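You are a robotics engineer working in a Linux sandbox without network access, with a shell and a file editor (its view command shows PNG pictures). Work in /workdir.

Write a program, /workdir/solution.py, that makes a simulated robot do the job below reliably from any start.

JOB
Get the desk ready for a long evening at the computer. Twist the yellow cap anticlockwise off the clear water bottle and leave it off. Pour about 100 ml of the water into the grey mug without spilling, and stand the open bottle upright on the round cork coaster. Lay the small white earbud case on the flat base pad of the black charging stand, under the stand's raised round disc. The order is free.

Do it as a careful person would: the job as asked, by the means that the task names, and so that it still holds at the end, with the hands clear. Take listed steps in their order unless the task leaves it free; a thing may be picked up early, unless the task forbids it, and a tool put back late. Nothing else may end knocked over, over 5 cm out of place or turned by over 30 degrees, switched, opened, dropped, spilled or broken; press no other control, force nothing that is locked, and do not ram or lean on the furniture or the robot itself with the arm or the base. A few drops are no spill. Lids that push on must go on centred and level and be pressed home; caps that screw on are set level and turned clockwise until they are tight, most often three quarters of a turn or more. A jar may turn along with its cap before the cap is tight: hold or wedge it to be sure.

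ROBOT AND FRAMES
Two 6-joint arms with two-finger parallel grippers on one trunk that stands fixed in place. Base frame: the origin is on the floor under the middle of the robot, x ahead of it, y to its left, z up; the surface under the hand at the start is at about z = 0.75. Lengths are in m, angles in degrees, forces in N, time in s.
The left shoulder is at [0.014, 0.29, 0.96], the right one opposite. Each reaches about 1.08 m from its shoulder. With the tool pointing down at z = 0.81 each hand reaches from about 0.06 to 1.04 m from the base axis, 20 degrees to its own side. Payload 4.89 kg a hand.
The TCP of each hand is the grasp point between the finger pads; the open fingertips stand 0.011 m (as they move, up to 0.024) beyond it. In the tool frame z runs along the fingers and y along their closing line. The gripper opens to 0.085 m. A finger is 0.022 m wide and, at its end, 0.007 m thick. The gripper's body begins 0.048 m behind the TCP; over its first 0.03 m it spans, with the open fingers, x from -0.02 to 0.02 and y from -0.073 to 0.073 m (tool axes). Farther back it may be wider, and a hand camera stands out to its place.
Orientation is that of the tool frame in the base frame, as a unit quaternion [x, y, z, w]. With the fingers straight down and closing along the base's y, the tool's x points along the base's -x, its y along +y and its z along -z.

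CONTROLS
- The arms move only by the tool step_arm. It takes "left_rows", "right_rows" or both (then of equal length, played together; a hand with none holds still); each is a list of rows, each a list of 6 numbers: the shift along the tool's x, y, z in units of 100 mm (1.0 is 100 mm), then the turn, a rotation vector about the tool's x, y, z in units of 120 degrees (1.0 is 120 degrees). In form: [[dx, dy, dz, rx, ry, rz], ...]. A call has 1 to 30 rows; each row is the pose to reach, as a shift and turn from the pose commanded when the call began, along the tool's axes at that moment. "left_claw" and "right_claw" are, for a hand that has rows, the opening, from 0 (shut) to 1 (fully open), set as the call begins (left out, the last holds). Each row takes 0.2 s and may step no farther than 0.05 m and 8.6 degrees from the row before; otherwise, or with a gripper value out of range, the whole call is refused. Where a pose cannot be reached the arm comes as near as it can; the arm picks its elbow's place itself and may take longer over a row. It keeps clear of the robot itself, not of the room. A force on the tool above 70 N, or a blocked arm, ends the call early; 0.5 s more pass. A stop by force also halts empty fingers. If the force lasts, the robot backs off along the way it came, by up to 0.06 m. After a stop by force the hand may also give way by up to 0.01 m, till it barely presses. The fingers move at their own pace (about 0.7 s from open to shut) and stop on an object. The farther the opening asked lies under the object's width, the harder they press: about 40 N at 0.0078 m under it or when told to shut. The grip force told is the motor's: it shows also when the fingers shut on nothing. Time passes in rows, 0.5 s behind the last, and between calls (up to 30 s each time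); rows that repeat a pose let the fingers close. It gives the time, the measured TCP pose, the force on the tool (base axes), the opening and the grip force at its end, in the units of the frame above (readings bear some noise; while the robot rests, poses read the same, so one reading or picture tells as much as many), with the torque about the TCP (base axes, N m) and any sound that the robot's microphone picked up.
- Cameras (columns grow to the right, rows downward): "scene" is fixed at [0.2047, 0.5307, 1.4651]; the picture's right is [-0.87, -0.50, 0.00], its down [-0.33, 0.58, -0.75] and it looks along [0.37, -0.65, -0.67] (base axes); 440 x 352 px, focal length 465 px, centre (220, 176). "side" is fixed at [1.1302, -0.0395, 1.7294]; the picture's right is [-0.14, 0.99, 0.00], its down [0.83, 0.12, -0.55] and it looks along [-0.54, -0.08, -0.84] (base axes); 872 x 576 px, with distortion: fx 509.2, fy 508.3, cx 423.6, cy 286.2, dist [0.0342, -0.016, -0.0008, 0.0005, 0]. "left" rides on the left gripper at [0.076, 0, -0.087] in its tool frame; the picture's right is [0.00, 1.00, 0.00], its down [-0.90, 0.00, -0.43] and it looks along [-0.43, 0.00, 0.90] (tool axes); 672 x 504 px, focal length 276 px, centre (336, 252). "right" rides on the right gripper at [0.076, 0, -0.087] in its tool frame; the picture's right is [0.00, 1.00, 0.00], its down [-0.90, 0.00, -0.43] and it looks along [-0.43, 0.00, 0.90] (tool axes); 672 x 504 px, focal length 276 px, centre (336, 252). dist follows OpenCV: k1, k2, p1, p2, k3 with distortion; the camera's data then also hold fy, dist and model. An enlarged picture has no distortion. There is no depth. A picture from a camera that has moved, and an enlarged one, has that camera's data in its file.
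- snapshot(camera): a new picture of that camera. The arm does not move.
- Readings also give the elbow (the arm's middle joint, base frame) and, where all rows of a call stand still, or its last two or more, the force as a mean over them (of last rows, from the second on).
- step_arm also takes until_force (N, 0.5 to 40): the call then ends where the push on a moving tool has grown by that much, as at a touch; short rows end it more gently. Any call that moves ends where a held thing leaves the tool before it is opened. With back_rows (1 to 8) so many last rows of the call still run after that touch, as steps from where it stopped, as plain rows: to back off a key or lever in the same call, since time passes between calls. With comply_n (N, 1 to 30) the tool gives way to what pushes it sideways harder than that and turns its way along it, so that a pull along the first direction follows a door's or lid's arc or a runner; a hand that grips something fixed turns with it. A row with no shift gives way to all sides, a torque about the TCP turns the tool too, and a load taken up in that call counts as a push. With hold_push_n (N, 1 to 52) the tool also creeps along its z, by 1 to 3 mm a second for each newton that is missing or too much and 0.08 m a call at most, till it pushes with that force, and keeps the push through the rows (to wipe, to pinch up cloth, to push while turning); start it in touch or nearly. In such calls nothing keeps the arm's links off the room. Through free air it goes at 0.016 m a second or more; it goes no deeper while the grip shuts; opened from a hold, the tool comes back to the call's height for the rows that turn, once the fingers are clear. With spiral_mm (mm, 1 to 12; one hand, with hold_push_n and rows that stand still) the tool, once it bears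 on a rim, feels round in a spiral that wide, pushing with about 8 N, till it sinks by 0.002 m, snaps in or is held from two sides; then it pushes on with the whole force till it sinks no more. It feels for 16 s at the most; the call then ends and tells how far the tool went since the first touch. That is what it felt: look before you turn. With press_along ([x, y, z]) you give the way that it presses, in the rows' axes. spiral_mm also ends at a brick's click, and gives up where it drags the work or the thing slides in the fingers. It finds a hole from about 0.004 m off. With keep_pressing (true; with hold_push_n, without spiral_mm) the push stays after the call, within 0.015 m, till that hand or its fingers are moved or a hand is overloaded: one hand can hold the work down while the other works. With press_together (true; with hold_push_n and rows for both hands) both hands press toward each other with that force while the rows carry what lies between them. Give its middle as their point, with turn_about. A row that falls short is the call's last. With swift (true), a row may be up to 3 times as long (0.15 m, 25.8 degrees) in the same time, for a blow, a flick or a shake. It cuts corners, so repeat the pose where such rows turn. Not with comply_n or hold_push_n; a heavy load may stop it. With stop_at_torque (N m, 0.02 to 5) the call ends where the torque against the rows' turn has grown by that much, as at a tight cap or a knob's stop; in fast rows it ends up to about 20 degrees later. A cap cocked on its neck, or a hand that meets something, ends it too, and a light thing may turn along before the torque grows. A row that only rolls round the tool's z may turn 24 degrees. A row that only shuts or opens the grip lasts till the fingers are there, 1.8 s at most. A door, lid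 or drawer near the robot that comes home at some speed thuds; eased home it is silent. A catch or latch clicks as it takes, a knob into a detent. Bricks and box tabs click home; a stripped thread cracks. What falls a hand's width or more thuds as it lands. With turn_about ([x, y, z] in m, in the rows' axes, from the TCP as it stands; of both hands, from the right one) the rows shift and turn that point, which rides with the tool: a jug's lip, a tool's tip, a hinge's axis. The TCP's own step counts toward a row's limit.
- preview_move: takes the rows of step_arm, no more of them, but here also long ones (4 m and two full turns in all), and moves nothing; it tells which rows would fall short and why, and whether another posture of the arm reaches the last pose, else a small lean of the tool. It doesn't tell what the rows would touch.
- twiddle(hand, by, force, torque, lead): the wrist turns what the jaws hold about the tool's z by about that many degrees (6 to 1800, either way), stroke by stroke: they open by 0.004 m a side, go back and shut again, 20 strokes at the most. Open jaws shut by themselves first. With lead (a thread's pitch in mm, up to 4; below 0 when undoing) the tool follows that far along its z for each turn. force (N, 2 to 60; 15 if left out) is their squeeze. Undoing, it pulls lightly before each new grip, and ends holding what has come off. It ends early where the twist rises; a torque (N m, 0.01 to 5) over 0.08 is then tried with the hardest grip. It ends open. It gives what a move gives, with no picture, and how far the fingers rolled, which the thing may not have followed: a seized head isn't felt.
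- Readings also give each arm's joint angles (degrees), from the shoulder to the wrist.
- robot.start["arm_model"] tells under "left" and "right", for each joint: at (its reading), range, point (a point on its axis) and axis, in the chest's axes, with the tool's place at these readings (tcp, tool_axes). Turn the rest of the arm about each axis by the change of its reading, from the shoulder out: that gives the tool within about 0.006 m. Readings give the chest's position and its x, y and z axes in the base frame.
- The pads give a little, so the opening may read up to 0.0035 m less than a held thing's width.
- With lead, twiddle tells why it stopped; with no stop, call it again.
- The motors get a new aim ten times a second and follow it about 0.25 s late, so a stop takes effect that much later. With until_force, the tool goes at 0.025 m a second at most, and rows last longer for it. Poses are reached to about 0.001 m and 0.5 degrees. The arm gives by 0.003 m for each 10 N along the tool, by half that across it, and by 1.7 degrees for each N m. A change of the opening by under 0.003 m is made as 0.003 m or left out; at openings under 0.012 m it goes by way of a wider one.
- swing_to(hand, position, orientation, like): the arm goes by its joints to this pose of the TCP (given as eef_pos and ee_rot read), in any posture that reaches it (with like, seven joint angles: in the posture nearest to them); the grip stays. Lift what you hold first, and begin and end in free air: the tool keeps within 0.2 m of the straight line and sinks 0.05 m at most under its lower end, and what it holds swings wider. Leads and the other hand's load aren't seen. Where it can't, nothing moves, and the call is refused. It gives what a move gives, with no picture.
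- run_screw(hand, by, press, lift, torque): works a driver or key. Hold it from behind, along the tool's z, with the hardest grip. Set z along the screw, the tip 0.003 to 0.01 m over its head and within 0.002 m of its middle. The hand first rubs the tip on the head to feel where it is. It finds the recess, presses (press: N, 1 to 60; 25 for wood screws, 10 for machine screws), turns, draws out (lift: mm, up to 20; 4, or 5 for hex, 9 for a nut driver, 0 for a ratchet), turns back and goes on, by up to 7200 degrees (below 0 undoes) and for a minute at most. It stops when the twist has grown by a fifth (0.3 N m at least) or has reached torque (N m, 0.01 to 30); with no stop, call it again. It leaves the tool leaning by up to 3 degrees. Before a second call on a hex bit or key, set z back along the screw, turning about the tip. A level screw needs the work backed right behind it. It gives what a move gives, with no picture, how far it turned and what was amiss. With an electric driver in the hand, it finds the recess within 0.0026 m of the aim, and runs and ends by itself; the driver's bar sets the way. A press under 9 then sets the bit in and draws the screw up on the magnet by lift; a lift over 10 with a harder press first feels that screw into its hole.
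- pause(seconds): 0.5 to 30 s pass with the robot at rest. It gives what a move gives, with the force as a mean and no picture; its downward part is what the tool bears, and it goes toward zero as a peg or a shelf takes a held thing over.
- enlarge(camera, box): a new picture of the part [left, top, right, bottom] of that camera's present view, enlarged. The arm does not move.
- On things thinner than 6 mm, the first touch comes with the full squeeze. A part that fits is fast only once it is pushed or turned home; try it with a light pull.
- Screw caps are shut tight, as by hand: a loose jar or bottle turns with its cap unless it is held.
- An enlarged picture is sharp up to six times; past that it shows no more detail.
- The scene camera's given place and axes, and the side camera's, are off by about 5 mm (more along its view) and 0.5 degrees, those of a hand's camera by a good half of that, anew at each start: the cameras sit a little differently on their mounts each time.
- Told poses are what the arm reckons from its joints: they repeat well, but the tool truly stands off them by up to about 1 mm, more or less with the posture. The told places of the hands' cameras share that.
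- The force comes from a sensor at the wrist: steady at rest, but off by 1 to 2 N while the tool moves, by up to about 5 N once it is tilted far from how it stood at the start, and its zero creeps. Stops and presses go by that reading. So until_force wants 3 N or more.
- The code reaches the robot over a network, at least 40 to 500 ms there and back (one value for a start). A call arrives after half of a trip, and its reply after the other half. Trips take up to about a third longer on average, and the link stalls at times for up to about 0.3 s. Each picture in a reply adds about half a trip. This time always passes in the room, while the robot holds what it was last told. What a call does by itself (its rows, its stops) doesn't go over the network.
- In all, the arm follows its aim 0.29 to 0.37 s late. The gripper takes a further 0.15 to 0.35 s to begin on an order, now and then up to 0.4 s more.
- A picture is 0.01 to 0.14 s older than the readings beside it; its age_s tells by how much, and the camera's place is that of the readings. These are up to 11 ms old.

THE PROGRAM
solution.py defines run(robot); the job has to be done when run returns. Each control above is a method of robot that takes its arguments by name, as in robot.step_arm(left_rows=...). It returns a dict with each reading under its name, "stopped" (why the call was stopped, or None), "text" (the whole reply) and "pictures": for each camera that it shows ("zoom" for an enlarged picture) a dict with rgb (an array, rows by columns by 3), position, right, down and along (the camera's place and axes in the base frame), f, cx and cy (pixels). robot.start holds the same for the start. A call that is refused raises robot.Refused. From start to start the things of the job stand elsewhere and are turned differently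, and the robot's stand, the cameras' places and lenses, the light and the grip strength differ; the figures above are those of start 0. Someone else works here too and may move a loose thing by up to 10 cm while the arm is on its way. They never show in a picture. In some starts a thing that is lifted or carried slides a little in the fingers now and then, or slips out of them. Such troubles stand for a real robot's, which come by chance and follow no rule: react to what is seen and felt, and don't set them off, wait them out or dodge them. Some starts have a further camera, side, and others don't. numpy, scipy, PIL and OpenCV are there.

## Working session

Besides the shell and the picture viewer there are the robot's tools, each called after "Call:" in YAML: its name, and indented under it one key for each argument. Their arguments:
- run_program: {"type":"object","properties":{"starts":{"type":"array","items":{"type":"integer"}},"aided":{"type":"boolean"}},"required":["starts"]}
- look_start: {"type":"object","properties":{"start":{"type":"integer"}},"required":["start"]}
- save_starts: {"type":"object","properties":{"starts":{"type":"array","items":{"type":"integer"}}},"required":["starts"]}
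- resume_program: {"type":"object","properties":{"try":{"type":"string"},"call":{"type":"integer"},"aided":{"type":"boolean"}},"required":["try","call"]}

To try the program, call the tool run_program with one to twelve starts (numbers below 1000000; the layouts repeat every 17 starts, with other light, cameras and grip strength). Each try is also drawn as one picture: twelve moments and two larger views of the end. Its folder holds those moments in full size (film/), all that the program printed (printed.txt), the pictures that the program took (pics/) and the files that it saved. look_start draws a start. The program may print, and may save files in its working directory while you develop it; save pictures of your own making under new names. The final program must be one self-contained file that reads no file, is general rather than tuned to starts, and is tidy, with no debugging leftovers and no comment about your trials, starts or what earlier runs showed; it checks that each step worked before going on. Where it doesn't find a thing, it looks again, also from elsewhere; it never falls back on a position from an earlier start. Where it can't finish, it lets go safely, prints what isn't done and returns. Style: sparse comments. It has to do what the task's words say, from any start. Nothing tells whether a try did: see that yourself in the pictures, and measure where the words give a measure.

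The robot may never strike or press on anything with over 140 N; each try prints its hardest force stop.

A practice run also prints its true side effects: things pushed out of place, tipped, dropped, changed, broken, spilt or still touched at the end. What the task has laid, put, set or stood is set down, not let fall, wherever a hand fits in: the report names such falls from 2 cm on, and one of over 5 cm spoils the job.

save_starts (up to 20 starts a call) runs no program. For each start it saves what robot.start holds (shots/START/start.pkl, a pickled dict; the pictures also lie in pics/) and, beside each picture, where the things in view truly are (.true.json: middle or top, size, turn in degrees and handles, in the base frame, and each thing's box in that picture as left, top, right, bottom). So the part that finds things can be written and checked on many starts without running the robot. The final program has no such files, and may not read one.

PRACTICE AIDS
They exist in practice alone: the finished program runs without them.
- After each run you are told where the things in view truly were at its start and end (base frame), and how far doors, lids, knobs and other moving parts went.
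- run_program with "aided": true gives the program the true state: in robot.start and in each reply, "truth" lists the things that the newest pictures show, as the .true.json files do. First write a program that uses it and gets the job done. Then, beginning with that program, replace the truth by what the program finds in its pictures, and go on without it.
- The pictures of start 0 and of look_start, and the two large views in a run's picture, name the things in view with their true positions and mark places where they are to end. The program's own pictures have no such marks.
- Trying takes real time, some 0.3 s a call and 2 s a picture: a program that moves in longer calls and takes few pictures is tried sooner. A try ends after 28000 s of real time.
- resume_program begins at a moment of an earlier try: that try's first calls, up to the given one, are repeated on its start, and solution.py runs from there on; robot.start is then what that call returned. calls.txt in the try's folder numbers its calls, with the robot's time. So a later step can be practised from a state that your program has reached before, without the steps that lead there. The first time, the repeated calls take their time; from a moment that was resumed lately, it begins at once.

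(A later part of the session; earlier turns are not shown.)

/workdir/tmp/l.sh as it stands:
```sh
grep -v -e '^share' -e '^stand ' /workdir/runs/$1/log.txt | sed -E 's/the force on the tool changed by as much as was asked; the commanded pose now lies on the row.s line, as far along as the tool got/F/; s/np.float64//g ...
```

```bash
cd /workdir && sed -n 1,370p dev/p3_job.py
```

```text
# ---------------------------------------------------------------- looking

RIGHT_REST = np.array([0.45, -0.42, 1.2, 0, 90, 180])
# Before and after the left wrist is turned over.
LEFT_REST = {1: np.array([0.33, 0.42, 1.25, -180, 90, 0]), -1: np.array([0.52, 0.38, 1.29, -10, 0, 0])}
SURVEY = [(0.52, -0.42, 1.2, -15), (0.72, -0.22, 1.15, 10), (0.68, -0.12, 1.18, 120), (0.56, 0.13, 1.17, 25),
          (0.52, -0.14, 1.2, 0)]
# height looked at, distance, half the width in view, and slants of the view to try
SIGHTS = {'bottle': (CAP_TOP, 0.22, 0.05, (8, 20, 35, 48)), 'mug': (MUG_H, 0.29, 0.085, (10, 20, 30)),
          'coaster': (0, 0.38, 0.085, (10, 25, 35, 45, 52)), 'case': (CASE_H, 0.34, 0.07, (8, 18, 30)),
          'stand': (0.06, 0.4, 0.1, (42, 48))}


class Eye:
    """The right hand's camera."""

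    def __init__(self, robot, desk, arm):
        self.robot, self.desk, self.arm = robot, desk, arm
        self.mount = self.tint = None
        self.views, self.last, self.look, self.capped = [], None, None, True

    def snapshot(self):
        return self.robot.snapshot(camera='right')['pictures']['right']

    def survey(self):
        pictures = []
        wobble = np.random.uniform(-1, 1, 4) * [0.03, 0.05, 0.02, 15] * bool(self.views)
        for x, y, z, yaw in SURVEY + wobble:
            pose = np.array([x, y, z, yaw, 90, 180])
            if self.arm.route(pose) is not None:
                self.arm.travel(pose, step=0.045)
                pictures.append(self.snapshot())
        if not pictures:
            raise Stuck('the desk could not be looked over')
        if self.mount is None:
            self.mount, self.tint = calibrate(pictures + [self.robot.start['pictures']['right']]), desk_tint(pictures)
            log('mount', self.mount, self.tint)  # dbg
        self.views = [View(p, self.mount, self.tint) for p in pictures]

    def zoom(self, point, half):
        """An enlarged view round a point; None if the point is out of the picture."""
        x, y, z = (point - self.arm.position - self.arm.axes @ EYE) @ self.arm.axes @ EYE_AXES
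        middle = np.array([x, y]) / max(z, 0.01) * FOCAL + np.array(FRAME) / 2
        if (middle < 10).any() or (middle > np.array(FRAME) - 10).any():
            return None
        size = np.array([4 / 3, 1]) * half * FOCAL / z
        box = np.r_[np.maximum(middle - size, 0), np.minimum(middle + size, FRAME)]
        picture = self.robot.enlarge(camera='right', box=[int(v) for v in box])['pictures']['zoom']
        self.last = View(picture, self.mount, self.tint)
        return self.last

    def viewpoint(self, name, near, slants=None, towards=None, avoid=()):
        """A pose within reach from which the camera has a free view of a place; None if there is none."""
        height, distance, half, usual = SIGHTS[name]
        point, arm = at(near, height), self.arm
        radial = arm.radial(point)
        towards = radial if towards is None else towards
        blockers = [b for b in (*avoid, arm.other.bodies([arm.other.pose])) if b is not None]
        for farther, slant, turn in product((1, 1.25, 1.55), slants or usual, (0, 25, -25, 50, -50, 80, -80)):
            yaw, dip = radial + wrap(towards + turn - radial), min(90, 130 - slant)
            eye = point - farther * distance * aim(yaw, 90 - slant)[:, 2]
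            pose = np.r_[eye - aim(yaw, dip, 180) @ EYE, yaw, dip, 180]
            sight = np.c_[np.linspace(eye, point, 12), np.linspace(0, 0.4 * half, 12)][:-3]
            free = min(self.desk.room(sight, (name, 'top', 'clutter', 'coaster')).min(),
                       *(between(sight, b).min() for b in blockers), 1)
            if free > 0 and arm.room([pose], avoid=avoid)[0] > 0.03 and arm.route(pose) is not None:
                return pose
        return None

    def go(self, name, near, slants=None, avoid=()):
        pose = self.viewpoint(name, near, slants, avoid=avoid)
        if pose is not None:
            self.arm.travel(pose, step=0.045)
        return pose is not None

    def looks(self, name):
        """The forms in which a thing may show."""
        return {'bottle': ('bottle' if self.capped else 'neck',), 'case': STANCES, 'stand': ('puck',)}.get(name, (name,))

    def glance(self, name, near):
        """Measures a thing from where the camera is."""
        height, _, half, _ = SIGHTS[name]
        view = self.zoom(at(near, height), half)
        if view is not None and name == 'bottle':
            view.eye = view.eye - self.desk.ground(near) * UP
        for look in () if view is None else self.looks(name):
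            place = measure_stand(view, near) if name == 'stand' else measure(view, look, near, half)
            if place is not None:
                log('glance', name, near[:2], place, look)  # dbg
                self.look = look
                return place
        log('glance', name, near[:2], None)  # dbg
        return None

    def guesses(self, name):
        near = self.desk.places.get(name)
        if near is not None:
            yield near, None
            view = View(self.snapshot(), self.mount, self.tint)
            yield from ((place[1:], None) for look in self.looks(name) for place in spot(view, look, near)[:2])
            yield near, (25, 35, 45)
        for fresh in (near is not None, True):
            if fresh:
                self.survey()
            ranked = zip_longest(*(candidates(self.views, look)[:3] for look in self.looks(name)))
            yield from ((place, None) for places in ranked for place in places if place is not None)

    def find(self, name):
        """Looks closely at a thing, searching farther afield when it isn't where it was."""
        for guess, slants in self.guesses(name):
            for _ in range(2):
                if not self.go(name, guess, slants):
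                    break
                guess, before = self.glance(name, guess), guess
                if guess is None:
                    break
                if apart(guess, before) < (0.06 if name == 'stand' else 0.025):
                    self.desk.places[name] = guess
                    if name == 'mug':
                        self.desk.handle = handle_bearing([self.last], guess)
                    return guess
        self.desk.places.pop(name, None)
        raise Stuck(f'the {name} was not found')


# ---------------------------------------------------------------- the job

WANTED_ML, ENOUGH_ML = 100, 88
GRIP_H, BOTTLE_GRIP, CARRY_H, MOST_SLIDE = 0.09, 0.061, 0.045, 0.024
RING_HELD = np.array([RING_H - GRIP_H, 0, 0])
CAP_GRIP_H, CASE_GRIP_H, CASE_DIP = CAP_H + 0.013, 0.0245, 50
CASE_LOAD = np.array([(0, y, 0.013, 0.018) for y in (-0.012, 0.012)])
# A case that has slid may hang open from its lid.
SAGGING_LOAD = np.vstack([CASE_LOAD + k * np.array([0.014, 0, 0.016, 0]) for k in range(3)])
CAP_LOAD = np.array([(0, 0, 0.016, 0.017)])
KEEP_OFF = (('bottle', 0.08), ('mug', 0.1), ('coaster', 0.09), ('case', 0.11))
# What the bottle can hold at a tilt, and where its lip then goes: over the rim, and short of the mug's middle.
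HOLDS_TILT, HOLDS_ML = zip((66, 464), (70, 449), (74, 424), (78, 379), (82, 304), (90, 126), (94, 51), (98, 10),
                           (104, 0))
LIP_TILT, LIP_OVER, LIP_SHORT = zip((0, 0.17, 0.1), (25, 0.155, 0.045), (45, 0.11, 0.012), (60, 0.067, 0.009),
                                    (70, 0.042, 0.009), (80, 0.03, 0.009), (90, 0.024, 0.009), (104, 0.022, 0.009))
ALL_TILTS = range(0, 105, 8)


def pour_poses(pouring, ring, tilts):
    mug, yaw, side, lift = pouring
    lip = ring + unit(ring) * (BOTTLE_H - RING_H) + [0, side * NECK_R, 0]
    poses = []
    for tilt in tilts:
        over = np.interp(tilt, LIP_TILT, LIP_OVER) + lift * np.interp(tilt, [0, 16, 25, 70], [0, 1, 1, 0])
        place = at(mug, MUG_H + over) - np.interp(tilt, LIP_TILT, LIP_SHORT) * side * heading(yaw - 90)
        poses.append(np.r_[place - aim(yaw, 0, side * tilt) @ lip, yaw, 0, side * tilt])
    return poses


def side_approach(place, height, yaw):
    """The left hand's way to a bottle: above and behind it, behind it, round it."""
    grasp = np.r_[at(place, height + GRIP_H), yaw, 0, 0]
    behind = shifted(grasp, 0.02 * UP - 0.042 * heading(yaw))
    return [shifted(behind, 0.16 * UP), behind, grasp]


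class Job:
    def __init__(self, robot):
        self.robot, self.desk = robot, Desk()
        self.left, self.right = Arm(robot, self.desk, 'left'), Arm(robot, self.desk, 'right')
        self.left.other, self.right.other = self.right, self.left
        self.eye = Eye(robot, self.desk, self.right)
        self.troubles = (Stuck, robot.Refused)
        self.poured = self.steepest = 0.0
        self.pouring = self.ring = self.aimed = None

    def look_round(self):
        desk, eye, arm = self.desk, self.eye, self.left
        arm.move(np.r_[arm.pose[:2], LEFT_REST[1][2:]], 0.04)
        arm.travel(LEFT_REST[1], step=0.045)
        eye.survey()
        clutter, desk.front = clutter_map(eye.views)
        desk.set_clutter(clutter)
        for name in ('bottle', 'mug', 'coaster', 'case'):
            for place in candidates(eye.views, name)[:1]:
                desk.places[name] = place[:3]
                desk.claim(name)
        log('survey', desk.front, desk.places)  # dbg
        for name in ('stand', 'coaster'):
            with suppress(Stuck):
                self.find(name)

    def find(self, name):
        first = name not in self.desk.places
        place = self.eye.find(name)
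        if first or name == 'case':
            self.desk.claim(name)
        return place

    def rest_right(self):
        self.right.travel(RIGHT_REST, step=0.045)

    def put_down(self, pose, name):
        """Lowers what the right hand holds from just over the pose till it touches, and opens."""
        arm = self.right
        if not arm.feel(shifted(pose, -0.008 * UP)):
            log('no touch')  # dbg
        log('put', name, arm.position - pose[:3], arm.force, arm.width)  # dbg
        self.let_go(name)

    def let_go(self, name):
        arm = self.right
        arm.move(shifted(arm.pose, 0.0005 * UP))
        arm.grip(arm.width + 0.02)
        arm.load = NO_LOAD
        self.desk.places[name] = np.r_[arm.pose[:2], arm.pose[3] + 90]

    def put_aside(self, name, height, dip):
        """Lays what the right hand holds on a free spot of the desk."""
        arm = self.right
        for place in self.desk.free_spots(arm.position, KEEP_OFF)[:120]:
            end = np.r_[at(place, height), arm.radial(place), dip, 180]
            above = shifted(end, 0.035 * UP)
            if arm.room([end], ('top',), arm.width + 0.02, NO_LOAD)[0] > 0.015 and arm.route(above) is not None:
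                arm.travel(above)
                self.put_down(end, name)
                return arm.move(shifted(end, 0.1 * UP))
        raise Stuck(f'there is no free spot for the {name}')

    # The water

    def best_side(self, place, height):
        """The roomiest way for the left hand to a bottle standing at the place."""
        arm, options = self.left, []
        for yaw in range(-100, 70, 5):
            stages = side_approach(place, height, yaw)
            room = arm.room([stages[0]] + line(stages, 0.045), ('bottle', 'arm'), OPEN, NO_LOAD).min()
            options.append((min(room, 0.03) - 1e-4 * abs(yaw - arm.radial(place) - 10), room, stages))
        _, room, stages = max(options, key=lambda option: option[0])
        log('side', room, stages[-1])  # dbg
        if room < 0.003:
            raise Stuck('the left hand has no room there')
        return stages

    def turn_left_wrist_over(self):
        """With the wrist turned over, a level hand can work close to the desk."""
        arm = self.left
        for height in (1.3, 1.25, 1.34):
            if arm.flip > 0:
                arm.travel(np.array([0.36, 0.06, height, -110, 0, 0]), step=0.045)
                with suppress(self.robot.Refused):
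                    arm.swing(np.array([0.526, 0.06, height, -70, 0, 0]), -1)
        if arm.flip > 0:
            raise Stuck('the left wrist could not be turned over')

    def holds_bottle(self):
        return len(self.left.load) > 0 and abs(self.left.width - BOTTLE_GRIP) < 0.006

    def slide(self):
        return RING_HELD[0] - np.linalg.norm(self.ring)

    def take_bottle(self):
        arm, eye = self.left, self.eye
        for _ in range(4):
            bottle = self.find('bottle')
            self.rest_right()
            self.turn_left_wrist_over()
            stages = self.best_side(bottle, self.desk.ground(bottle))
            arm.grip(OPEN)
            arm.travel(stages[0])
            watched = eye.go('bottle', bottle, (20, 30, 40, 48), [arm.bodies([stages[0]] + line(stages, 0.045))])
            for k, stage in enumerate(stages):
                if k and (arm.feel(stage, 5, 0.005) if k == 2 else arm.move(stage)):
                    break
                seen = eye.glance('bottle', bottle) if watched else bottle
                if seen is None or apart(seen, bottle) > 0.008:
                    break
            else:
                if abs(arm.grip(0) - BOTTLE_GRIP) < 0.006:
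                    self.ring, arm.load = RING_HELD, bottle_spheres(RING_HELD)
                    return
                arm.grip(OPEN)
            arm.follow(line([arm.pose] + stages[:k][::-1]))
            self.rest_right()
            arm.travel(LEFT_REST[-1])
        raise Stuck('the bottle could not be gripped')

    def twist_cap_off(self, bottle):
        arm = self.right
        height = self.desk.ground(bottle) + CAP_TOP - CAP_H + CAP_GRIP_H
        pose = np.r_[at(bottle, height), arm.radial(bottle) - 60, 90, 180]
        if arm.solve(shifted(pose, 0.05 * UP + 0.01 * heading(arm.radial(bottle)))) is None:
            self.rest_right()
            self.stand_aside(at(bottle) - 0.2 * heading(arm.radial(bottle)))
            raise Stuck('the cap was out of reach')
        arm.grip(0.052)
        arm.travel(shifted(pose, 0.05 * UP))
        if not arm.feel(pose, 6, 0.005):
            for _ in range(3):
                reply = arm.note(self.robot.twiddle(hand='right', by=-900, force=30, torque=2, lead=-3))
                log(reply['stopped'], reply['text'][-250:], arm.angles, arm.width)  # dbg
                if 'come off' in reply['text']:
                    break
            arm.pose = np.r_[arm.position, arm.angles[0] - arm.angles[6], 90, 180]
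            if abs(arm.width - 2 * CAP_R) < 0.004:
                arm.grip(0)
                if not arm.feel(shifted(arm.pose, 0.025 * UP), 10, 0.005):
                    arm.load, self.eye.capped = CAP_LOAD, False
                    return self.put_aside('cap', CAP_GRIP_H, 90)
        arm.grip(0.052)
        arm.move(shifted(arm.pose, 0.05 * UP))

    def uncap(self):
        for tries_left in (3, 2, 1, 0):
            self.right.grip(OPEN)
            bottle = self.find('bottle')
            self.eye.capped = cap_is_on(self.eye.last, bottle)
            if not self.eye.capped:
                return
            if tries_left:
                self.twist_cap_off(bottle)
        raise Stuck('the cap did not come off')

    def plan_pour(self, mug):
        """Chooses from where to pour, and from where the camera sees into the mug meanwhile."""
        arm, options, plans = self.left, [], []
        for yaw, side, lift in product(range(-110, 40, 6), (1, -1), (0, 0.035)):
            poses = pour_poses((mug, yaw, side, lift), self.ring, ALL_TILTS)
            room = arm.room(poses, ('arm',))
            cost = 1e-4 * abs(yaw - arm.radial(mug)) + 0.1 * lift + 0.002 * (side < 0)
            if room.min() > 0.004:
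                options.append((room.min() + np.minimum(room, 0.03).mean() - cost, (mug, yaw, side, lift), poses))
        for score, pouring, poses in sorted(options, key=lambda option: -option[0]):
            way = arm.route(poses[0], margin=0.012)
            here, arm.pose = arm.pose, poses[0]
            watch = way and self.eye.viewpoint('mug', mug, (28,), pouring[1] + 90 * pouring[2], [arm.bodies(poses)])
            arm.pose = here
            if watch is not None:
                far = np.linalg.norm(watch[:3] - at(mug, MUG_H))
                plans.append((score - 0.15 * max(corner[2] for corner in way) - 0.1 * far, pouring, watch))
            if len(plans) == 16:
                break
        if not plans:
            raise Stuck('there is no room to pour')
        log('pour plan', max(plans, key=lambda plan: plan[0]))  # dbg
        return max(plans, key=lambda plan: plan[0])[1:]

    def tilt(self, goal, turn):
        arm = self.left
        now = abs(arm.pose[5])
        tilts = np.linspace(now, goal, math.ceil(abs(goal - now) / turn) + 1)[1:]
        arm.follow(pour_poses(self.pouring, self.aimed, tilts))

    def aim_lip(self):
        """Looks where the neck is and makes up for a slide; false if the bottle has to be gripped anew."""
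        arm = self.left
        view = self.eye.zoom(arm.position + arm.axes @ self.ring, 0.07)
        ring = view and ring_in_hand(view, arm.position, arm.axes)
        if ring is None:
            return False
        if np.linalg.norm(ring - self.aimed) < 0.007:
            return True
        tilt = abs(arm.pose[5]) - 4
        self.tilt(tilt, 4)
        self.ring, arm.load = ring, bottle_spheres(ring)
        log('slid', ring, self.slide(), arm.room(pour_poses(self.pouring, ring, ALL_TILTS)))  # dbg
        if self.slide() > MOST_SLIDE or arm.room(pour_poses(self.pouring, ring, ALL_TILTS)).min() < -0.003:
            return False
        self.aimed = ring
        arm.move(pour_poses(self.pouring, ring, [tilt])[0], 0.007)
        return True
```

```bash
cd /workdir && sed -n 371,720p dev/p3_job.py
```

```text
    def read_mug(self, mug):
        """Updates what has been poured; false if the mug or its water isn't seen as expected."""
        seen = self.eye.glance('mug', mug)
        if seen is None or apart(seen, mug) > 0.006:
            return False
        water = water_in(self.eye.last, seen)
        log('water', self.left.tilted(), water, self.left.pose[5])  # dbg
        if water is not None:
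            self.poured = water
        return water is not None

    def lift_bottle(self):
        if self.desk.places.pop('bottle', None) is not None:
            self.left.move(shifted(self.left.pose, CARRY_H * UP), 0.01)

    def carry(self, goal):
        self.lift_bottle()
        self.left.travel(goal, margin=0.012, step=0.02)
        if not self.holds_bottle():
            raise Stuck('the bottle slipped')

    def carry_over(self, end):
        """Brings the bottle over the pose, upright even if it has turned in the fingers."""
        dip = np.clip(-bearing(self.ring[::2]), -2, 25)
        self.carry(np.r_[end[:3] + (CARRY_H + self.slide()) * UP, end[3], dip, 0])

    def next_tilt(self):
        """The tilt at which most of the missing water will have run out, if it is running already."""
        tilt = self.left.tilted()
        self.steepest = max(self.steepest, tilt)
        holds = np.interp(tilt, HOLDS_TILT, HOLDS_ML) - min(50, 0.7 * (WANTED_ML - self.poured))
        return max(np.interp(holds, HOLDS_ML[::-1], HOLDS_TILT[::-1]), tilt + 0.2, self.steepest - 1.5)

    def pour(self):
        """Pours in steps, reading the mug after each. Ends early if the bottle has to be gripped anew."""
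        arm = self.left
        for _ in range(3):
            mug = self.find('mug')
            self.rest_right()
            self.lift_bottle()
            self.aimed = self.ring
            self.pouring, watch = self.plan_pour(mug)
            self.carry(pour_poses(self.pouring, self.aimed, [0])[0])
            self.right.travel(watch, step=0.045)
            if not self.read_mug(mug):
                continue
            tilt, steady = HOLDS_TILT[0], True
            self.tilt(tilt, 4)
            while steady and self.read_mug(mug) and self.poured < WANTED_ML - 6 and tilt < HOLDS_TILT[-1]:
                tilt, steady = self.next_tilt(), self.aim_lip()
                if steady:
                    self.tilt(tilt, 2)
                    arm.rest(3)
            self.tilt(0, 5)
            if (self.read_mug(mug) and self.poured > ENOUGH_ML) or not steady:
                return
        raise Stuck(f'the mug holds about {self.poured:.0f} ml')

    def stand_bottle(self):
        coaster = self.desk.places['coaster'] if 'coaster' in self.desk.places else self.find('coaster')
        for _ in range(4):
            end = self.best_side(coaster, COASTER_H)[-1]
            self.rest_right()
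            self.carry_over(end)
            coaster = self.find('coaster')
            if apart(coaster, end) < 0.006:
                self.rest_right()
                return self.lower_bottle(end)
        raise Stuck('the coaster was not under the bottle')

    def stand_aside(self, near):
        """Stands the bottle on a free spot of the desk."""
        self.lift_bottle()
        for place in self.desk.free_spots(near)[:60:3]:
            try:
                end = self.best_side(place, 0)[-1]
            except Stuck:
                continue
            self.carry_over(end)
            return self.lower_bottle(end)
        raise Stuck('there is no free spot for the bottle')

    def lower_bottle(self, end):
        self.left.feel(np.r_[end[:3] - 0.012 * UP, self.left.pose[3:]])
        log('stood', self.left.position - end[:3], self.left.force)  # dbg
        self.release_bottle()

    def release_bottle(self):
        arm = self.left
        arm.grip(OPEN)
        arm.load = NO_LOAD
        self.desk.places['bottle'] = np.r_[arm.pose[:2], 0]
        above, behind, _ = side_approach(arm.pose, arm.pose[2] - DESK - GRIP_H, arm.pose[3])
        arm.move(behind, 0.01)
        arm.move(above)
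        arm.travel(LEFT_REST[-1])

    def bottle_on_coaster(self):
        bottle, coaster = self.find('bottle'), self.find('coaster')
        log('bottle on coaster', bottle, coaster)  # dbg
        return apart(bottle, coaster) < 0.014

    def serve_water(self):
        for tries_left in (3, 2, 1, 0):
            if not self.holds_bottle():
                if self.poured > ENOUGH_ML and self.bottle_on_coaster():
                    return
                if not tries_left:
                    raise Stuck('the bottle kept sliding or did not stay on the coaster')
                self.find('mug')
                self.take_bottle()
            if self.poured <= ENOUGH_ML:
                if 'bottle' in self.desk.places:
                    self.uncap()
                self.pour()
            if self.poured > ENOUGH_ML:
                self.stand_bottle()
            else:
                self.rest_right()
                self.stand_aside(self.left.position)

    # The earbud case

    def case_grasp(self, case, dip, sides):
        """The roomiest grasp as (room, pose, opening); sides are turns from closing along the case's length."""
        arm, options = self.right, []
        for side in sides:
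            turn = wrap(case[2] + 90 + side - arm.radial(case))
            opening = (CASE_W if side % 180 else CASE_L) + 0.016
            pose = np.r_[at(case, CASE_GRIP_H), arm.radial(case) + turn, dip, 180]
            pose[:3] -= heading(pose[3]) * (0.003 if dip < 90 else 0)
            if abs(turn) < (150 if dip == 90 else 110):
                room = arm.room(line([shifted(pose, 0.1 * UP), pose]), ('top', 'case'), opening, NO_LOAD).min()
                options.append((min(room, 0.02) - abs(turn) * 1e-5, pose, opening))
        return max(options, key=lambda option: option[0], default=(-1, None, None))

    def pick_case(self, pose, opening):
        """True once the case is in the hand."""
        arm, case = self.right, self.desk.places['case']
        arm.grip(opening)
        arm.travel(shifted(pose, 0.1 * UP))
        for height in (0.035, 0):
            view = self.eye.zoom(at(case, CASE_H), 0.06)
            if view is None or not case_shows(view, case, self.eye.look):
                log('case not there')  # dbg
                break
            if height:
                arm.move(shifted(pose, height * UP))
                continue
            if arm.feel(pose, 6, 0.005) and arm.position[2] > pose[2] + 0.004:
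                break
            if abs(arm.grip(0) - (opening - 0.018)) < 0.005:
                arm.load = CASE_LOAD
                log('case held', arm.width)  # dbg
                arm.move(shifted(pose, 0.02 * UP), 0.01)
                del self.desk.places['case']
                return True
            log('case width', arm.width)  # dbg
            arm.grip(opening)
        arm.move(shifted(pose, 0.1 * UP))
        return False

    def move_case_clear(self, case):
        """Lifts the case from above to a spot where it can be taken aslant."""
        arm = self.right
        room, pose, opening = self.case_grasp(case, 90, (0, 90, 180, 270))
        log('upright grasp', room, pose, opening)  # dbg
        if room < -0.004:
            raise Stuck('there is no room for the fingers round the case')
        ends = []
        for spot_ in self.desk.free_spots(case)[:150:3]:
            for turn in (0, 40, -40):
                place = np.r_[spot_[:2], arm.radial(spot_) + turn + 90]
                end = np.r_[at(place, CASE_GRIP_H), pose[3] + wrap(place[2] - case[2], 180), 90, 180]
                room = min(self.case_grasp(place, CASE_DIP, (0, 180))[0],
                           arm.room([end], ('top', 'case'), opening)[0])
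                ends.append((min(room, 0.018) - 0.02 * apart(place, case), end))
        if not ends:
            raise Stuck('there is no free spot for the case')
        end = max(ends, key=lambda option: option[0])[1]
        if self.pick_case(pose, opening):
            arm.travel(shifted(end, 0.025 * UP), margin=0.012, step=0.025)
            self.put_down(end, 'case')
            arm.move(shifted(end, 0.1 * UP))

    def case_on_pad(self):
        stand = self.find('stand')
        case = case_at_stand(self.eye.last, stand)
        log('on pad', case, stand)  # dbg
        return case is not None and apart(case, stand) < 0.015

    def way_to_pad(self):
        """The right hand's poses in front of the stand, over the pad and on it."""
        arm, stand, options = self.right, self.desk.places['stand'], []
        for turn in (0, 10, -10, 20, -20):
            ahead = heading(stand[2] + turn)
            end = np.r_[at(stand, PAD_H + CASE_GRIP_H) - 0.003 * ahead, stand[2] + turn, CASE_DIP, 180]
            way = [shifted(end, 0.04 * UP - 0.08 * ahead), shifted(end, 0.01 * UP), end]
            room = arm.room(way, ('stand',), OPEN).min()
            if room > 0.008 and arm.route(way[0], margin=0.012) is not None:
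                options.append((min(room, 0.014) - 2e-4 * abs(turn), way))
        if not options:
            raise Stuck('there is no room in front of the stand')
        return max(options, key=lambda option: option[0])[1]

    def tip_case_over(self, case):
        """Takes a case that stands on its edge from above and sets it down leaning, so that it settles lid up."""
        lid = lid_side(self.eye.last, case)
        room, pose, opening = self.case_grasp(case, 90, (0, 180))
        log('tip over', lid, room, pose)  # dbg
        if room < -0.004:
            raise Stuck('there is no room for the fingers round the case')
        if self.pick_case(pose, opening):
            self.put_aside('case', CASE_GRIP_H, 135 if abs(wrap(lid - pose[3])) > 90 else 45)

    def fold_case_down(self):
        """Sets the case on the desk. One that hangs open is folded shut by a stroke, forwards or backwards."""
        arm, spots = self.right, self.desk.free_spots(self.right.position, KEEP_OFF)
        arm.load = SAGGING_LOAD
        for place in sorted(spots, key=lambda place: apart(place, arm.position))[:300]:
            end = np.r_[at(place, CASE_GRIP_H), arm.radial(place), arm.pose[4], 180]
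            above, ends = shifted(end, 0.06 * UP), [shifted(end, k * heading(end[3])) for k in (-0.03, 0.03)]
            if (arm.room(ends, ('top',), arm.width + 0.02, CASE_LOAD).min() > 0.008
                    and arm.route(above, margin=0.002) and self.eye.viewpoint('case', place) is not None):
                break
        else:
            raise Stuck('there is no free spot for the case')
        arm.travel(above, margin=0.002)
        for stroke in np.outer([0, -1, 1], heading(end[3])):
            if stroke.any() and not arm.feel(shifted(arm.pose, 0.012 * stroke - 0.002 * UP)):
                arm.feel(shifted(arm.pose, 0.02 * (stroke - UP)))
            log('stroke', stroke, arm.position - end[:3], arm.force)  # dbg
            arm.feel(np.r_[arm.pose[:2], end[2] - 0.005, end[3:]], step=0.003)
            log('fold', end, arm.position - end[:3])  # dbg
            if arm.position[2] < end[2] + 0.025:
                break
        self.let_go('case')
        arm.move(shifted(arm.pose, 0.1 * UP))

    def take_case(self):
        """Ends with the case held aslant, lid up. One that lies on its lid is first stood on its edge."""
        for _ in range(8):
            case = self.find('case')
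            room, pose, opening = self.case_grasp(case, CASE_DIP, (0, 180))
            log('slanted grasp', room, pose)  # dbg
            if self.eye.look == 'case on edge':
                self.tip_case_over(case)
            elif room < 0.005:
                self.move_case_clear(case)
            elif self.pick_case(pose, opening):
                if not lid_is_down(self.eye.last, at(case), case[2]):
                    return
                self.put_aside('case', CASE_GRIP_H, 135)
        raise Stuck('the case could not be picked up')

    def lay_case(self):
        arm = self.right
        self.find('mug')
        if self.case_on_pad():
            return
        self.take_case()
        before, over, end = self.way_to_pad()
        arm.travel(before, margin=0.012)
        foot = arm.position + 0.003 * heading(before[3]) - CASE_GRIP_H * UP
        view = self.eye.zoom(foot + CASE_H / 2 * UP, 0.05)
        if view is None or lid_is_down(view, foot, before[3] + 90) is not False:
            raise Stuck('the case slid in the fingers')
        try:
            if arm.feel(over, 5, 0.005):
                raise Stuck('something is in the way of the pad')
            self.put_down(end, 'case')
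            arm.move(over, 0.006)
        finally:
            arm.move(before, 0.012)
        arm.move(shifted(before, 0.07 * UP - 0.04 * heading(before[3])))
        if not self.case_on_pad():
            raise Stuck('the case is not on the pad')

    # When something goes wrong

    def free_right_hand(self):
        arm = self.right
        arm.rest(1)
        if len(arm.load) and arm.width < 0.01:
            self.desk.places['cap' if arm.load is CAP_LOAD else 'case'] = np.r_[arm.position[:2], 0]
            arm.load = NO_LOAD
            arm.move(shifted(arm.pose, 0.05 * UP))
        elif arm.load is CAP_LOAD:
            self.put_aside('cap', CAP_GRIP_H, 90)
        elif len(arm.load):
            self.fold_case_down()
        self.rest_right()
        arm.grip(OPEN)

    def steady_left_hand(self):
        if self.left.pose[5]:
            self.tilt(0, 5)
        if len(self.left.load) and not self.holds_bottle():
            self.release_bottle()

    def free_left_hand(self):
        if self.holds_bottle() and 'bottle' in self.desk.places:
            self.release_bottle()
        elif self.holds_bottle():
            self.stand_aside(self.left.position)

    def recover(self, *steps):
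        for step in steps:
            with suppress(*self.troubles):
                step()

    def attempt(self, step):
        """Tries a step a few times; returns why it failed, or None."""
        reason = None
        for _ in range(6):
            try:
                return step()
            except self.troubles as trouble:
                log('trouble', trouble)  # dbg
                reason = str(trouble)
                self.recover(self.steady_left_hand, self.free_right_hand)
        self.recover(self.free_left_hand)
        return reason


def run(robot):
    job = Job(robot)
    reason = job.attempt(job.look_round)
    if reason:
        print('Nothing is done:', reason)
        return
    job.attempt(job.serve_water)
    case = job.attempt(job.lay_case)
    # Once more, as the bottle or the coaster may have been moved meanwhile.
    water = job.attempt(job.serve_water)
    job.recover(job.free_right_hand)
    if water:
        print('Not done: opening the bottle, pouring and standing it on the coaster;', water)
    if case:
        print('Not done: laying the earbud case on the stand;', case)
    print(f'The mug holds about {job.poured:.0f} ml.')
```

```bash
cd /workdir && cat tmp/k.sh; cat tmp/t6.py; ls runs | tail -14; for s in 89 90 91 92 93 95 96 97 98 99 100 101; do echo "== $s"; grep -E "trouble|slid|stopped|no touch|fold|tip over|upright grasp" runs/023_start$s/log.txt | cut -c1-170; grep water runs/023_start$s/log.txt | awk '{printf "%s:%s ", substr($2,1,4), substr($3,1,5)}'; echo; done
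```

```text
bash /workdir/tmp/l.sh $1 170 | grep -v -e '^right_elbow' -e '^chest' -e '^fingers' -e '^strokes' -e '^it has' -e 'row [234] : F' -e '^mount' -e '^survey' -e '^side' -e '^cap top' -e '^stand ' | sed 's/[][]/ /g' | awk '/^ring/{printf "R%.0f,%.0f/%.1f ",$2*1000-110.5,$4*1000,$5; next} /^glance mug/{next} /^water/{printf "W%.1f:%.0f ",$2,$3; next} /^glance/{if($NF=="None")printf "g:%s(None) ",$2; next} /^stopped.*: F/{printf "F "; next} /^stopped: it has come/{printf "off "; next} /^pour plan/{printf "plan "; next} /^seam/{printf "seam %.4f/%.2f ",$2,$3; next} /grasp/{printf "%s %s ",$1,$3; next} {printf "%s | ",$0}' | tr -s ' '; echo
import sys; sys.path.insert(0,'/workdir/tmp')
from t2 import *
import re
def calib(R):
    l=open(R+'/log.txt').read(); m=re.search(r'mount \[(.*?)\] \[(.*?)\]',l)
    return np.array(m[1].split(),float),np.array(m[2].split(),float)
def mugviews(R):
    m,t=calib(R); l=open(R+'/log.txt').read(); near=np.array(re.findall(r'glance mug \[(.*?)\]',l)[-1].split(),float); out=[]
    for f in sorted(glob.glob(R+'/pics/*zoom.png')):
        p=load(f); d=at(near,MUG_H)-p['position']; sl=np.degrees(np.arccos(-d[2]/np.linalg.norm(d)))
        if not 25<sl<40 or np.linalg.norm(d)>0.4 or np.abs(View(dict(p,rgb=p['rgb'][:1,:1])).pixel(at(near,MUG_H))-[336,252]).max()>120: continue
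        v=View(p,m,t); g=measure(v,'mug',near,0.06)
        if g is not None: out.append((f,v,g))
    return out
def strip(v,g):
    u=v.pixel(at(g,MUG_H)).astype(int); r=int(0.043*v.f/np.linalg.norm(at(g,MUG_H)-v.eye))
    im=cv2.resize(np.clip(v.rgb,0,255).astype(np.uint8)[max(u[1]-r,0):u[1]+r,u[0]-r:u[0]+r,::-1],(360,360))
    h,b=water_wall(v,g); pr=np.nanmedian(b,axis=1)
    pl=np.full((200,360,3),255,np.uint8)
    for z in np.arange(0,0.07,0.01): x=int((z+0.004)/0.079*360); cv2.line(pl,(x,0),(x,200),(200,200,200))
    ok=np.isfinite(pr); pts=np.c_[(h[ok]+0.004)/0.079*360,100-(pr[ok]-np.nanmedian(pr))*600].astype(np.int32); cv2.polylines(pl,[pts],False,(255,0,0))
    cv2.putText(pl,str(water_in(v,g))[:5],(5,20),0,0.7,(0,0,255),2)
    return np.vstack([im,pl])
if __name__=='__main__':
    import warnings; warnings.simplefilter('ignore')
    n=int(sys.argv[1]); rows=[]
    for R in sys.argv[2:]:
        M=mugviews('/workdir/runs/'+R); rows+=[strip(v,g) for f,v,g in M[-n:]]
    while len(rows)%5: rows.append(rows[0]*0)
    cv2.imwrite('/workdir/tmp/a.png',np.vstack([np.hstack(rows[i:i+5]) for i in range(0,len(rows),5)]))
022_start72
022_start78
023_start100
023_start101
023_start89
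023_start90
023_start91
023_start92
023_start93
023_start95
023_start96
023_start97
023_start98
023_start99
== 89
stopped: it has come off its thread and is still held [22.2, 19.2, 0.0, 90.4, 109.6, 89.7, -152.4] 0.0314
stopped right stopped in row 20 (right hand): the force on the tool changed by as much as was asked; the commanded pose now lies on the row's line, as far along as the to
stopped right stopped in row 3 (right hand): the force on the tool changed by as much as was asked; the commanded pose now lies on the row's line, as far along as the too
stopped left stopped in row 20 (left hand): the force on the tool changed by as much as was asked; the commanded pose now lies on the row's line, as far along as the tool
stopped left stopped in row 3 (left hand): the force on the tool changed by as much as was asked; the commanded pose now lies on the row's line, as far along as the tool 
stopped right stopped in row 7 (right hand): the force on the tool changed by as much as was asked; the commanded pose now lies on the row's line, as far along as the too
stopped right stopped in row 3 (right hand): the force on the tool changed by as much as was asked; the commanded pose now lies on the row's line, as far along as the too
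0.48:0.881 65.7:0.0 74.7:0.0 78.6:0.0 81.6:0.0 83.9:27.46 86.3:67.84 87.2:99.66 0.24:101.4 
== 90
stopped: it has come off its thread and is still held [20.4, 24.0, 0.0, 83.6, 107.6, 89.7, -152.0] 0.0312
stopped right stopped in row 22 (right hand): the force on the tool changed by as much as was asked; the commanded pose now lies on the row's line, as far along as the to
stopped right stopped in row 3 (right hand): the force on the tool changed by as much as was asked; the commanded pose now lies on the row's line, as far along as the too
stopped left stopped in row 18 (left hand): the force on the tool changed by as much as was asked; the commanded pose now lies on the row's line, as far along as the tool
stopped left stopped in row 3 (left hand): the force on the tool changed by as much as was asked; the commanded pose now lies on the row's line, as far along as the tool 
upright grasp 0.0189 [  0.8028  -0.0792   0.7745 -30.0621  90.     180.    ] 0.06
stopped right stopped in row 11 (right hand): the force on the tool changed by as much as was asked; the commanded pose now lies on the row's line, as far along as the to
stopped right stopped in row 3 (right hand): the force on the tool changed by as much as was asked; the commanded pose now lies on the row's line, as far along as the too
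stopped right stopped in row 7 (right hand): the force on the tool changed by as much as was asked; the commanded pose now lies on the row's line, as far along as the too
stopped right stopped in row 4 (right hand): the force on the tool changed by as much as was asked; the commanded pose now lies on the row's line, as far along as the too
0.33:5.293 65.7:5.293 74.9:5.293 78.7:6.177 81.4:6.177 83.8:34.60 86.1:86.89 86.1:98.75 0.51:96.92 
== 91
stopped: it has come off its thread and is still held [31.8, 32.1, 0.0, 71.1, 103.0, 90.1, -150.8] 0.0317
stopped right stopped in row 21 (right hand): the force on the tool changed by as much as was asked; the commanded pose now lies on the row's line, as far along as the to
stopped right stopped in row 3 (right hand): the force on the tool changed by as much as was asked; the commanded pose now lies on the row's line, as far along as the too
stopped left stopped in row 22 (left hand): the force on the tool changed by as much as was asked; the commanded pose now lies on the row's line, as far along as the tool
stopped left stopped in row 3 (left hand): the force on the tool changed by as much as was asked; the commanded pose now lies on the row's line, as far along as the tool 
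stopped right stopped in row 5 (right hand): the force on the tool changed by as much as was asked; the commanded pose now lies on the row's line, as far along as the too
stopped right stopped in row 3 (right hand): the force on the tool changed by as much as was asked; the commanded pose now lies on the row's line, as far along as the too
0.40:0.881 66.0:0.0 74.9:0.0 78.6:0.0 81.6:8.828 83.7:52.51 85.3:84.16 85.7:101.4 0.25:101.4 
== 92
stopped: it has come off its thread and is still held [43.6, 33.3, 0.0, 69.2, 102.5, 90.3, -150.7] 0.0313
stopped right stopped in row 21 (right hand): the force on the tool changed by as much as was asked; the commanded pose now lies on the row's line, as far along as the to
stopped right stopped in row 4 (right hand): the force on the tool changed by as much as was asked; the commanded pose now lies on the row's line, as far along as the too
slid [ 0.0946  0.     -0.0072] 0.0156 [0.0139 0.0177 0.0234 0.0278 0.0207 0.014  0.0152 0.0257 0.025  0.0183 0.0175 0.0181 0.0194 0.0198]
stopped left stopped in row 23 (left hand): the force on the tool changed by as much as was asked; the commanded pose now lies on the row's line, as far along as the tool
stopped left stopped in row 3 (left hand): the force on the tool changed by as much as was asked; the commanded pose now lies on the row's line, as far along as the tool 
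stopped right stopped in row 8 (right hand): the force on the tool changed by as much as was asked; the commanded pose now lies on the row's line, as far along as the too
stopped right stopped in row 4 (right hand): the force on the tool changed by as much as was asked; the commanded pose now lies on the row's line, as far along as the too
0.18:4.410 66.0:2.645 74.7:2.645 78.7:2.645 81.4:3.528 83.6:17.68 85.9:58.81 87.2:95.09 0.0:95.09 
== 93
stopped: it has come off its thread and is still held [27.6, 16.9, 0.0, 93.4, 110.5, 89.9, -152.7] 0.0314
stopped right stopped in row 21 (right hand): the force on the tool changed by as much as was asked; the commanded pose now lies on the row's line, as far along as the to
stopped right stopped in row 3 (right hand): the force on the tool changed by as much as was asked; the commanded pose now lies on the row's line, as far along as the too
stopped left stopped in row 25 (left hand): the force on the tool changed by as much as was asked; the commanded pose now lies on the row's line, as far along as the tool
stopped left stopped in row 3 (left hand): the force on the tool changed by as much as was asked; the commanded pose now lies on the row's line, as far along as the tool 
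upright grasp 0.0123 [  0.7249  -0.3763   0.7745   9.0812  90.     180.    ] 0.06
stopped right stopped in row 15 (right hand): the force on the tool changed by as much as was asked; the commanded pose now lies on the row's line, as far along as the to
stopped right stopped in row 3 (right hand): the force on the tool changed by as much as was asked; the commanded pose now lies on the row's line, as far along as the too
stopped right stopped in row 8 (right hand): the force on the tool changed by as much as was asked; the commanded pose now lies on the row's line, as far along as the too
stopped right stopped in row 4 (right hand): the force on the tool changed by as much as was asked; the commanded pose now lies on the row's line, as far along as the too
0.08:6.177 66.1:5.293 74.8:5.293 78.7:5.293 81.5:5.293 83.7:15.02 86.0:52.51 87.4:87.80 87.7:104.2 0.40:103.3 
== 95
stopped: it has come off its thread and is still held [38.6, 51.6, 0.0, 37.6, 89.3, 89.4, -149.4] 0.0313
stopped right stopped in row 20 (right hand): the force on the tool changed by as much as was asked; the commanded pose now lies on the row's line, as far along as the to
stopped right stopped in row 3 (right hand): the force on the tool changed by as much as was asked; the commanded pose now lies on the row's line, as far along as the too
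stopped left stopped in row 25 (left hand): the force on the tool changed by as much as was asked; the commanded pose now lies on the row's line, as far along as the tool
stopped left stopped in row 3 (left hand): the force on the tool changed by as much as was asked; the commanded pose now lies on the row's line, as far along as the tool 
stopped right stopped in row 9 (right hand): the force on the tool changed by as much as was asked; the commanded pose now lies on the row's line, as far along as the too
stopped right stopped in row 4 (right hand): the force on the tool changed by as much as was asked; the commanded pose now lies on the row's line, as far along as the too
0.11:5.293 65.9:3.528 74.8:3.528 78.8:4.410 81.4:4.410 83.8:12.36 86.0:57.91 87.2:82.34 87.7:106.0 0.43:104.2 
== 96
stopped: it has come off its thread and is still held [26.7, 17.9, 0.0, 92.2, 110.1, 90.0, -152.0] 0.0313
stopped right stopped in row 20 (right hand): the force on the tool changed by as much as was asked; the commanded pose now lies on the row's line, as far along as the to
stopped right stopped in row 3 (right hand): the force on the tool changed by as much as was asked; the commanded pose now lies on the row's line, as far along as the too
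stopped left stopped in row 26 (left hand): the force on the tool changed by as much as was asked; the commanded pose now lies on the row's line, as far along as the tool
stopped left stopped in row 3 (left hand): the force on the tool changed by as much as was asked; the commanded pose now lies on the row's line, as far along as the tool 
upright grasp 0.0198 [  0.7162  -0.1886   0.7745  36.9605  90.     180.    ] 0.074
stopped right stopped in row 15 (right hand): the force on the tool changed by as much as was asked; the commanded pose now lies on the row's line, as far along as the to
stopped right stopped in row 3 (right hand): the force on the tool changed by as much as was asked; the commanded pose now lies on the row's line, as far along as the too
stopped right stopped in row 9 (right hand): the force on the tool changed by as much as was asked; the commanded pose now lies on the row's line, as far along as the too
stopped right stopped in row 3 (right hand): the force on the tool changed by as much as was asked; the commanded pose now lies on the row's line, as far along as the too
0.29:0.0 65.8:0.0 74.9:0.0 78.6:0.0 81.2:0.0 83.5:15.02 86.2:55.21 87.5:89.62 87.4:101.4 0.41:101.4 
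== 97
stopped: it has come off its thread and is still held [33.2, 31.5, 0.0, 72.2, 103.9, 90.2, -150.5] 0.0312
stopped right stopped in row 21 (right hand): the force on the tool changed by as much as was asked; the commanded pose now lies on the row's line, as far along as the to
stopped right stopped in row 3 (right hand): the force on the tool changed by as much as was asked; the commanded pose now lies on the row's line, as far along as the too
stopped left stopped in row 23 (left hand): the force on the tool changed by as much as was asked; the commanded pose now lies on the row's line, as far along as the tool
stopped left stopped in row 3 (left hand): the force on the tool changed by as much as was asked; the commanded pose now lies on the row's line, as far along as the tool 
stopped right stopped in row 6 (right hand): the force on the tool changed by as much as was asked; the commanded pose now lies on the row's line, as far along as the too
stopped right stopped in row 4 (right hand): the force on the tool changed by as much as was asked; the commanded pose now lies on the row's line, as far along as the too
0.40:3.528 65.6:0.0 74.8:0.0 78.9:3.528 81.6:21.23 83.6:57.91 85.1:87.80 85.5:112.4 0.08:109.7 
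== 98
stopped: it has come off its thread and is still held [15.8, 21.2, 0.0, 87.7, 109.2, 89.9, -152.4] 0.0313
stopped right stopped in row 21 (right hand): the force on the tool changed by as much as was asked; the commanded pose now lies on the row's line, as far along as the to
stopped right stopped in row 3 (right hand): the force on the tool changed by as much as was asked; the commanded pose now lies on the row's line, as far along as the too
stopped left stopped in row 26 (left hand): the force on the tool changed by as much as was asked; the commanded pose now lies on the row's line, as far along as the tool
stopped left stopped in row 3 (left hand): the force on the tool changed by as much as was asked; the commanded pose now lies on the row's line, as far along as the tool 
upright grasp 0.0196 [  0.5661  -0.2534   0.7745  61.6844  90.     180.    ] 0.074
stopped right stopped in row 15 (right hand): the force on the tool changed by as much as was asked; the commanded pose now lies on the row's line, as far along as the to
stopped right stopped in row 3 (right hand): the force on the tool changed by as much as was asked; the commanded pose now lies on the row's line, as far along as the too
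stopped right stopped in row 9 (right hand): the force on the tool changed by as much as was asked; the commanded pose now lies on the row's line, as far along as the too
stopped right stopped in row 4 (right hand): the force on the tool changed by as much as was asked; the commanded pose now lies on the row's line, as far along as the too
0.25:1.763 65.8:0.0 74.9:5.293 78.6:4.410 81.4:23.90 83.7:51.62 85.2:85.98 85.5:99.66 0.29:99.66 
== 99
stopped: it has come off its thread and is still held [28.0, 30.2, 0.0, 74.2, 104.9, 90.0, -150.6] 0.0313
stopped right stopped in row 21 (right hand): the force on the tool changed by as much as was asked; the commanded pose now lies on the row's line, as far along as the to
stopped right stopped in row 3 (right hand): the force on the tool changed by as much as was asked; the commanded pose now lies on the row's line, as far along as the too
stopped left stopped in row 24 (left hand): the force on the tool changed by as much as was asked; the commanded pose now lies on the row's line, as far along as the tool
stopped left stopped in row 2 (left hand): the force on the tool changed by as much as was asked; the commanded pose now lies on the row's line, as far along as the tool 
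stopped right stopped in row 8 (right hand): the force on the tool changed by as much as was asked; the commanded pose now lies on the row's line, as far along as the too
stopped right stopped in row 3 (right hand): the force on the tool changed by as much as was asked; the commanded pose now lies on the row's line, as far along as the too
0.08:5.293 66.0:5.293 74.7:5.293 78.9:6.177 81.7:6.177 83.8:23.90 86.1:71.46 86.9:95.09 0.29:96.01 
== 100
stopped: it has come off its thread and is still held [25.4, 22.8, 0.0, 85.4, 108.1, 90.1, -151.8] 0.0313
stopped right stopped in row 21 (right hand): the force on the tool changed by as much as was asked; the commanded pose now lies on the row's line, as far along as the to
stopped right stopped in row 3 (right hand): the force on the tool changed by as much as was asked; the commanded pose now lies on the row's line, as far along as the too
stopped left stopped in row 26 (left hand): the force on the tool changed by as much as was asked; the commanded pose now lies on the row's line, as far along as the tool
stopped left stopped in row 3 (left hand): the force on the tool changed by as much as was asked; the commanded pose now lies on the row's line, as far along as the tool 
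stopped right stopped in row 8 (right hand): the force on the tool changed by as much as was asked; the commanded pose now lies on the row's line, as far along as the too
stopped right stopped in row 4 (right hand): the force on the tool changed by as much as was asked; the commanded pose now lies on the row's line, as far along as the too
0.0:4.410 65.9:1.763 74.7:2.645 78.8:4.410 81.6:2.645 83.7:51.62 85.2:88.71 85.6:107.9 0.0:106.9 
== 101
stopped: it has come off its thread and is still held [20.4, 24.0, 0.0, 83.7, 108.0, 89.7, -151.5] 0.0316
stopped right stopped in row 21 (right hand): the force on the tool changed by as much as was asked; the commanded pose now lies on the row's line, as far along as the to
stopped right stopped in row 3 (right hand): the force on the tool changed by as much as was asked; the commanded pose now lies on the row's line, as far along as the too
slid [ 0.1055  0.     -0.007 ] 0.0048 [0.0258 0.023  0.0232 0.0251 0.0189 0.0171 0.0224 0.0264 0.025  0.0183 0.0175 0.0181 0.0194 0.0198]
stopped left stopped in row 21 (left hand): the force on the tool changed by as much as was asked; the commanded pose now lies on the row's line, as far along as the tool
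stopped left stopped in row 3 (left hand): the force on the tool changed by as much as was asked; the commanded pose now lies on the row's line, as far along as the tool 
upright grasp 0.0126 [  0.8508  -0.1215   0.7745 -50.0801  90.     180.    ] 0.074
stopped right stopped in row 14 (right hand): the force on the tool changed by as much as was asked; the commanded pose now lies on the row's line, as far along as the to
stopped right stopped in row 3 (right hand): the force on the tool changed by as much as was asked; the commanded pose now lies on the row's line, as far along as the too
stopped right stopped in row 6 (right hand): the force on the tool changed by as much as was asked; the commanded pose now lies on the row's line, as far along as the too
stopped right stopped in row 4 (right hand): the force on the tool changed by as much as was asked; the commanded pose now lies on the row's line, as far along as the too
0.16:4.410 65.9:0.0 74.8:2.645 78.8:2.645 81.4:2.645 83.7:32.81 86.0:77.80 86.3:98.75 0.49:98.75 
```

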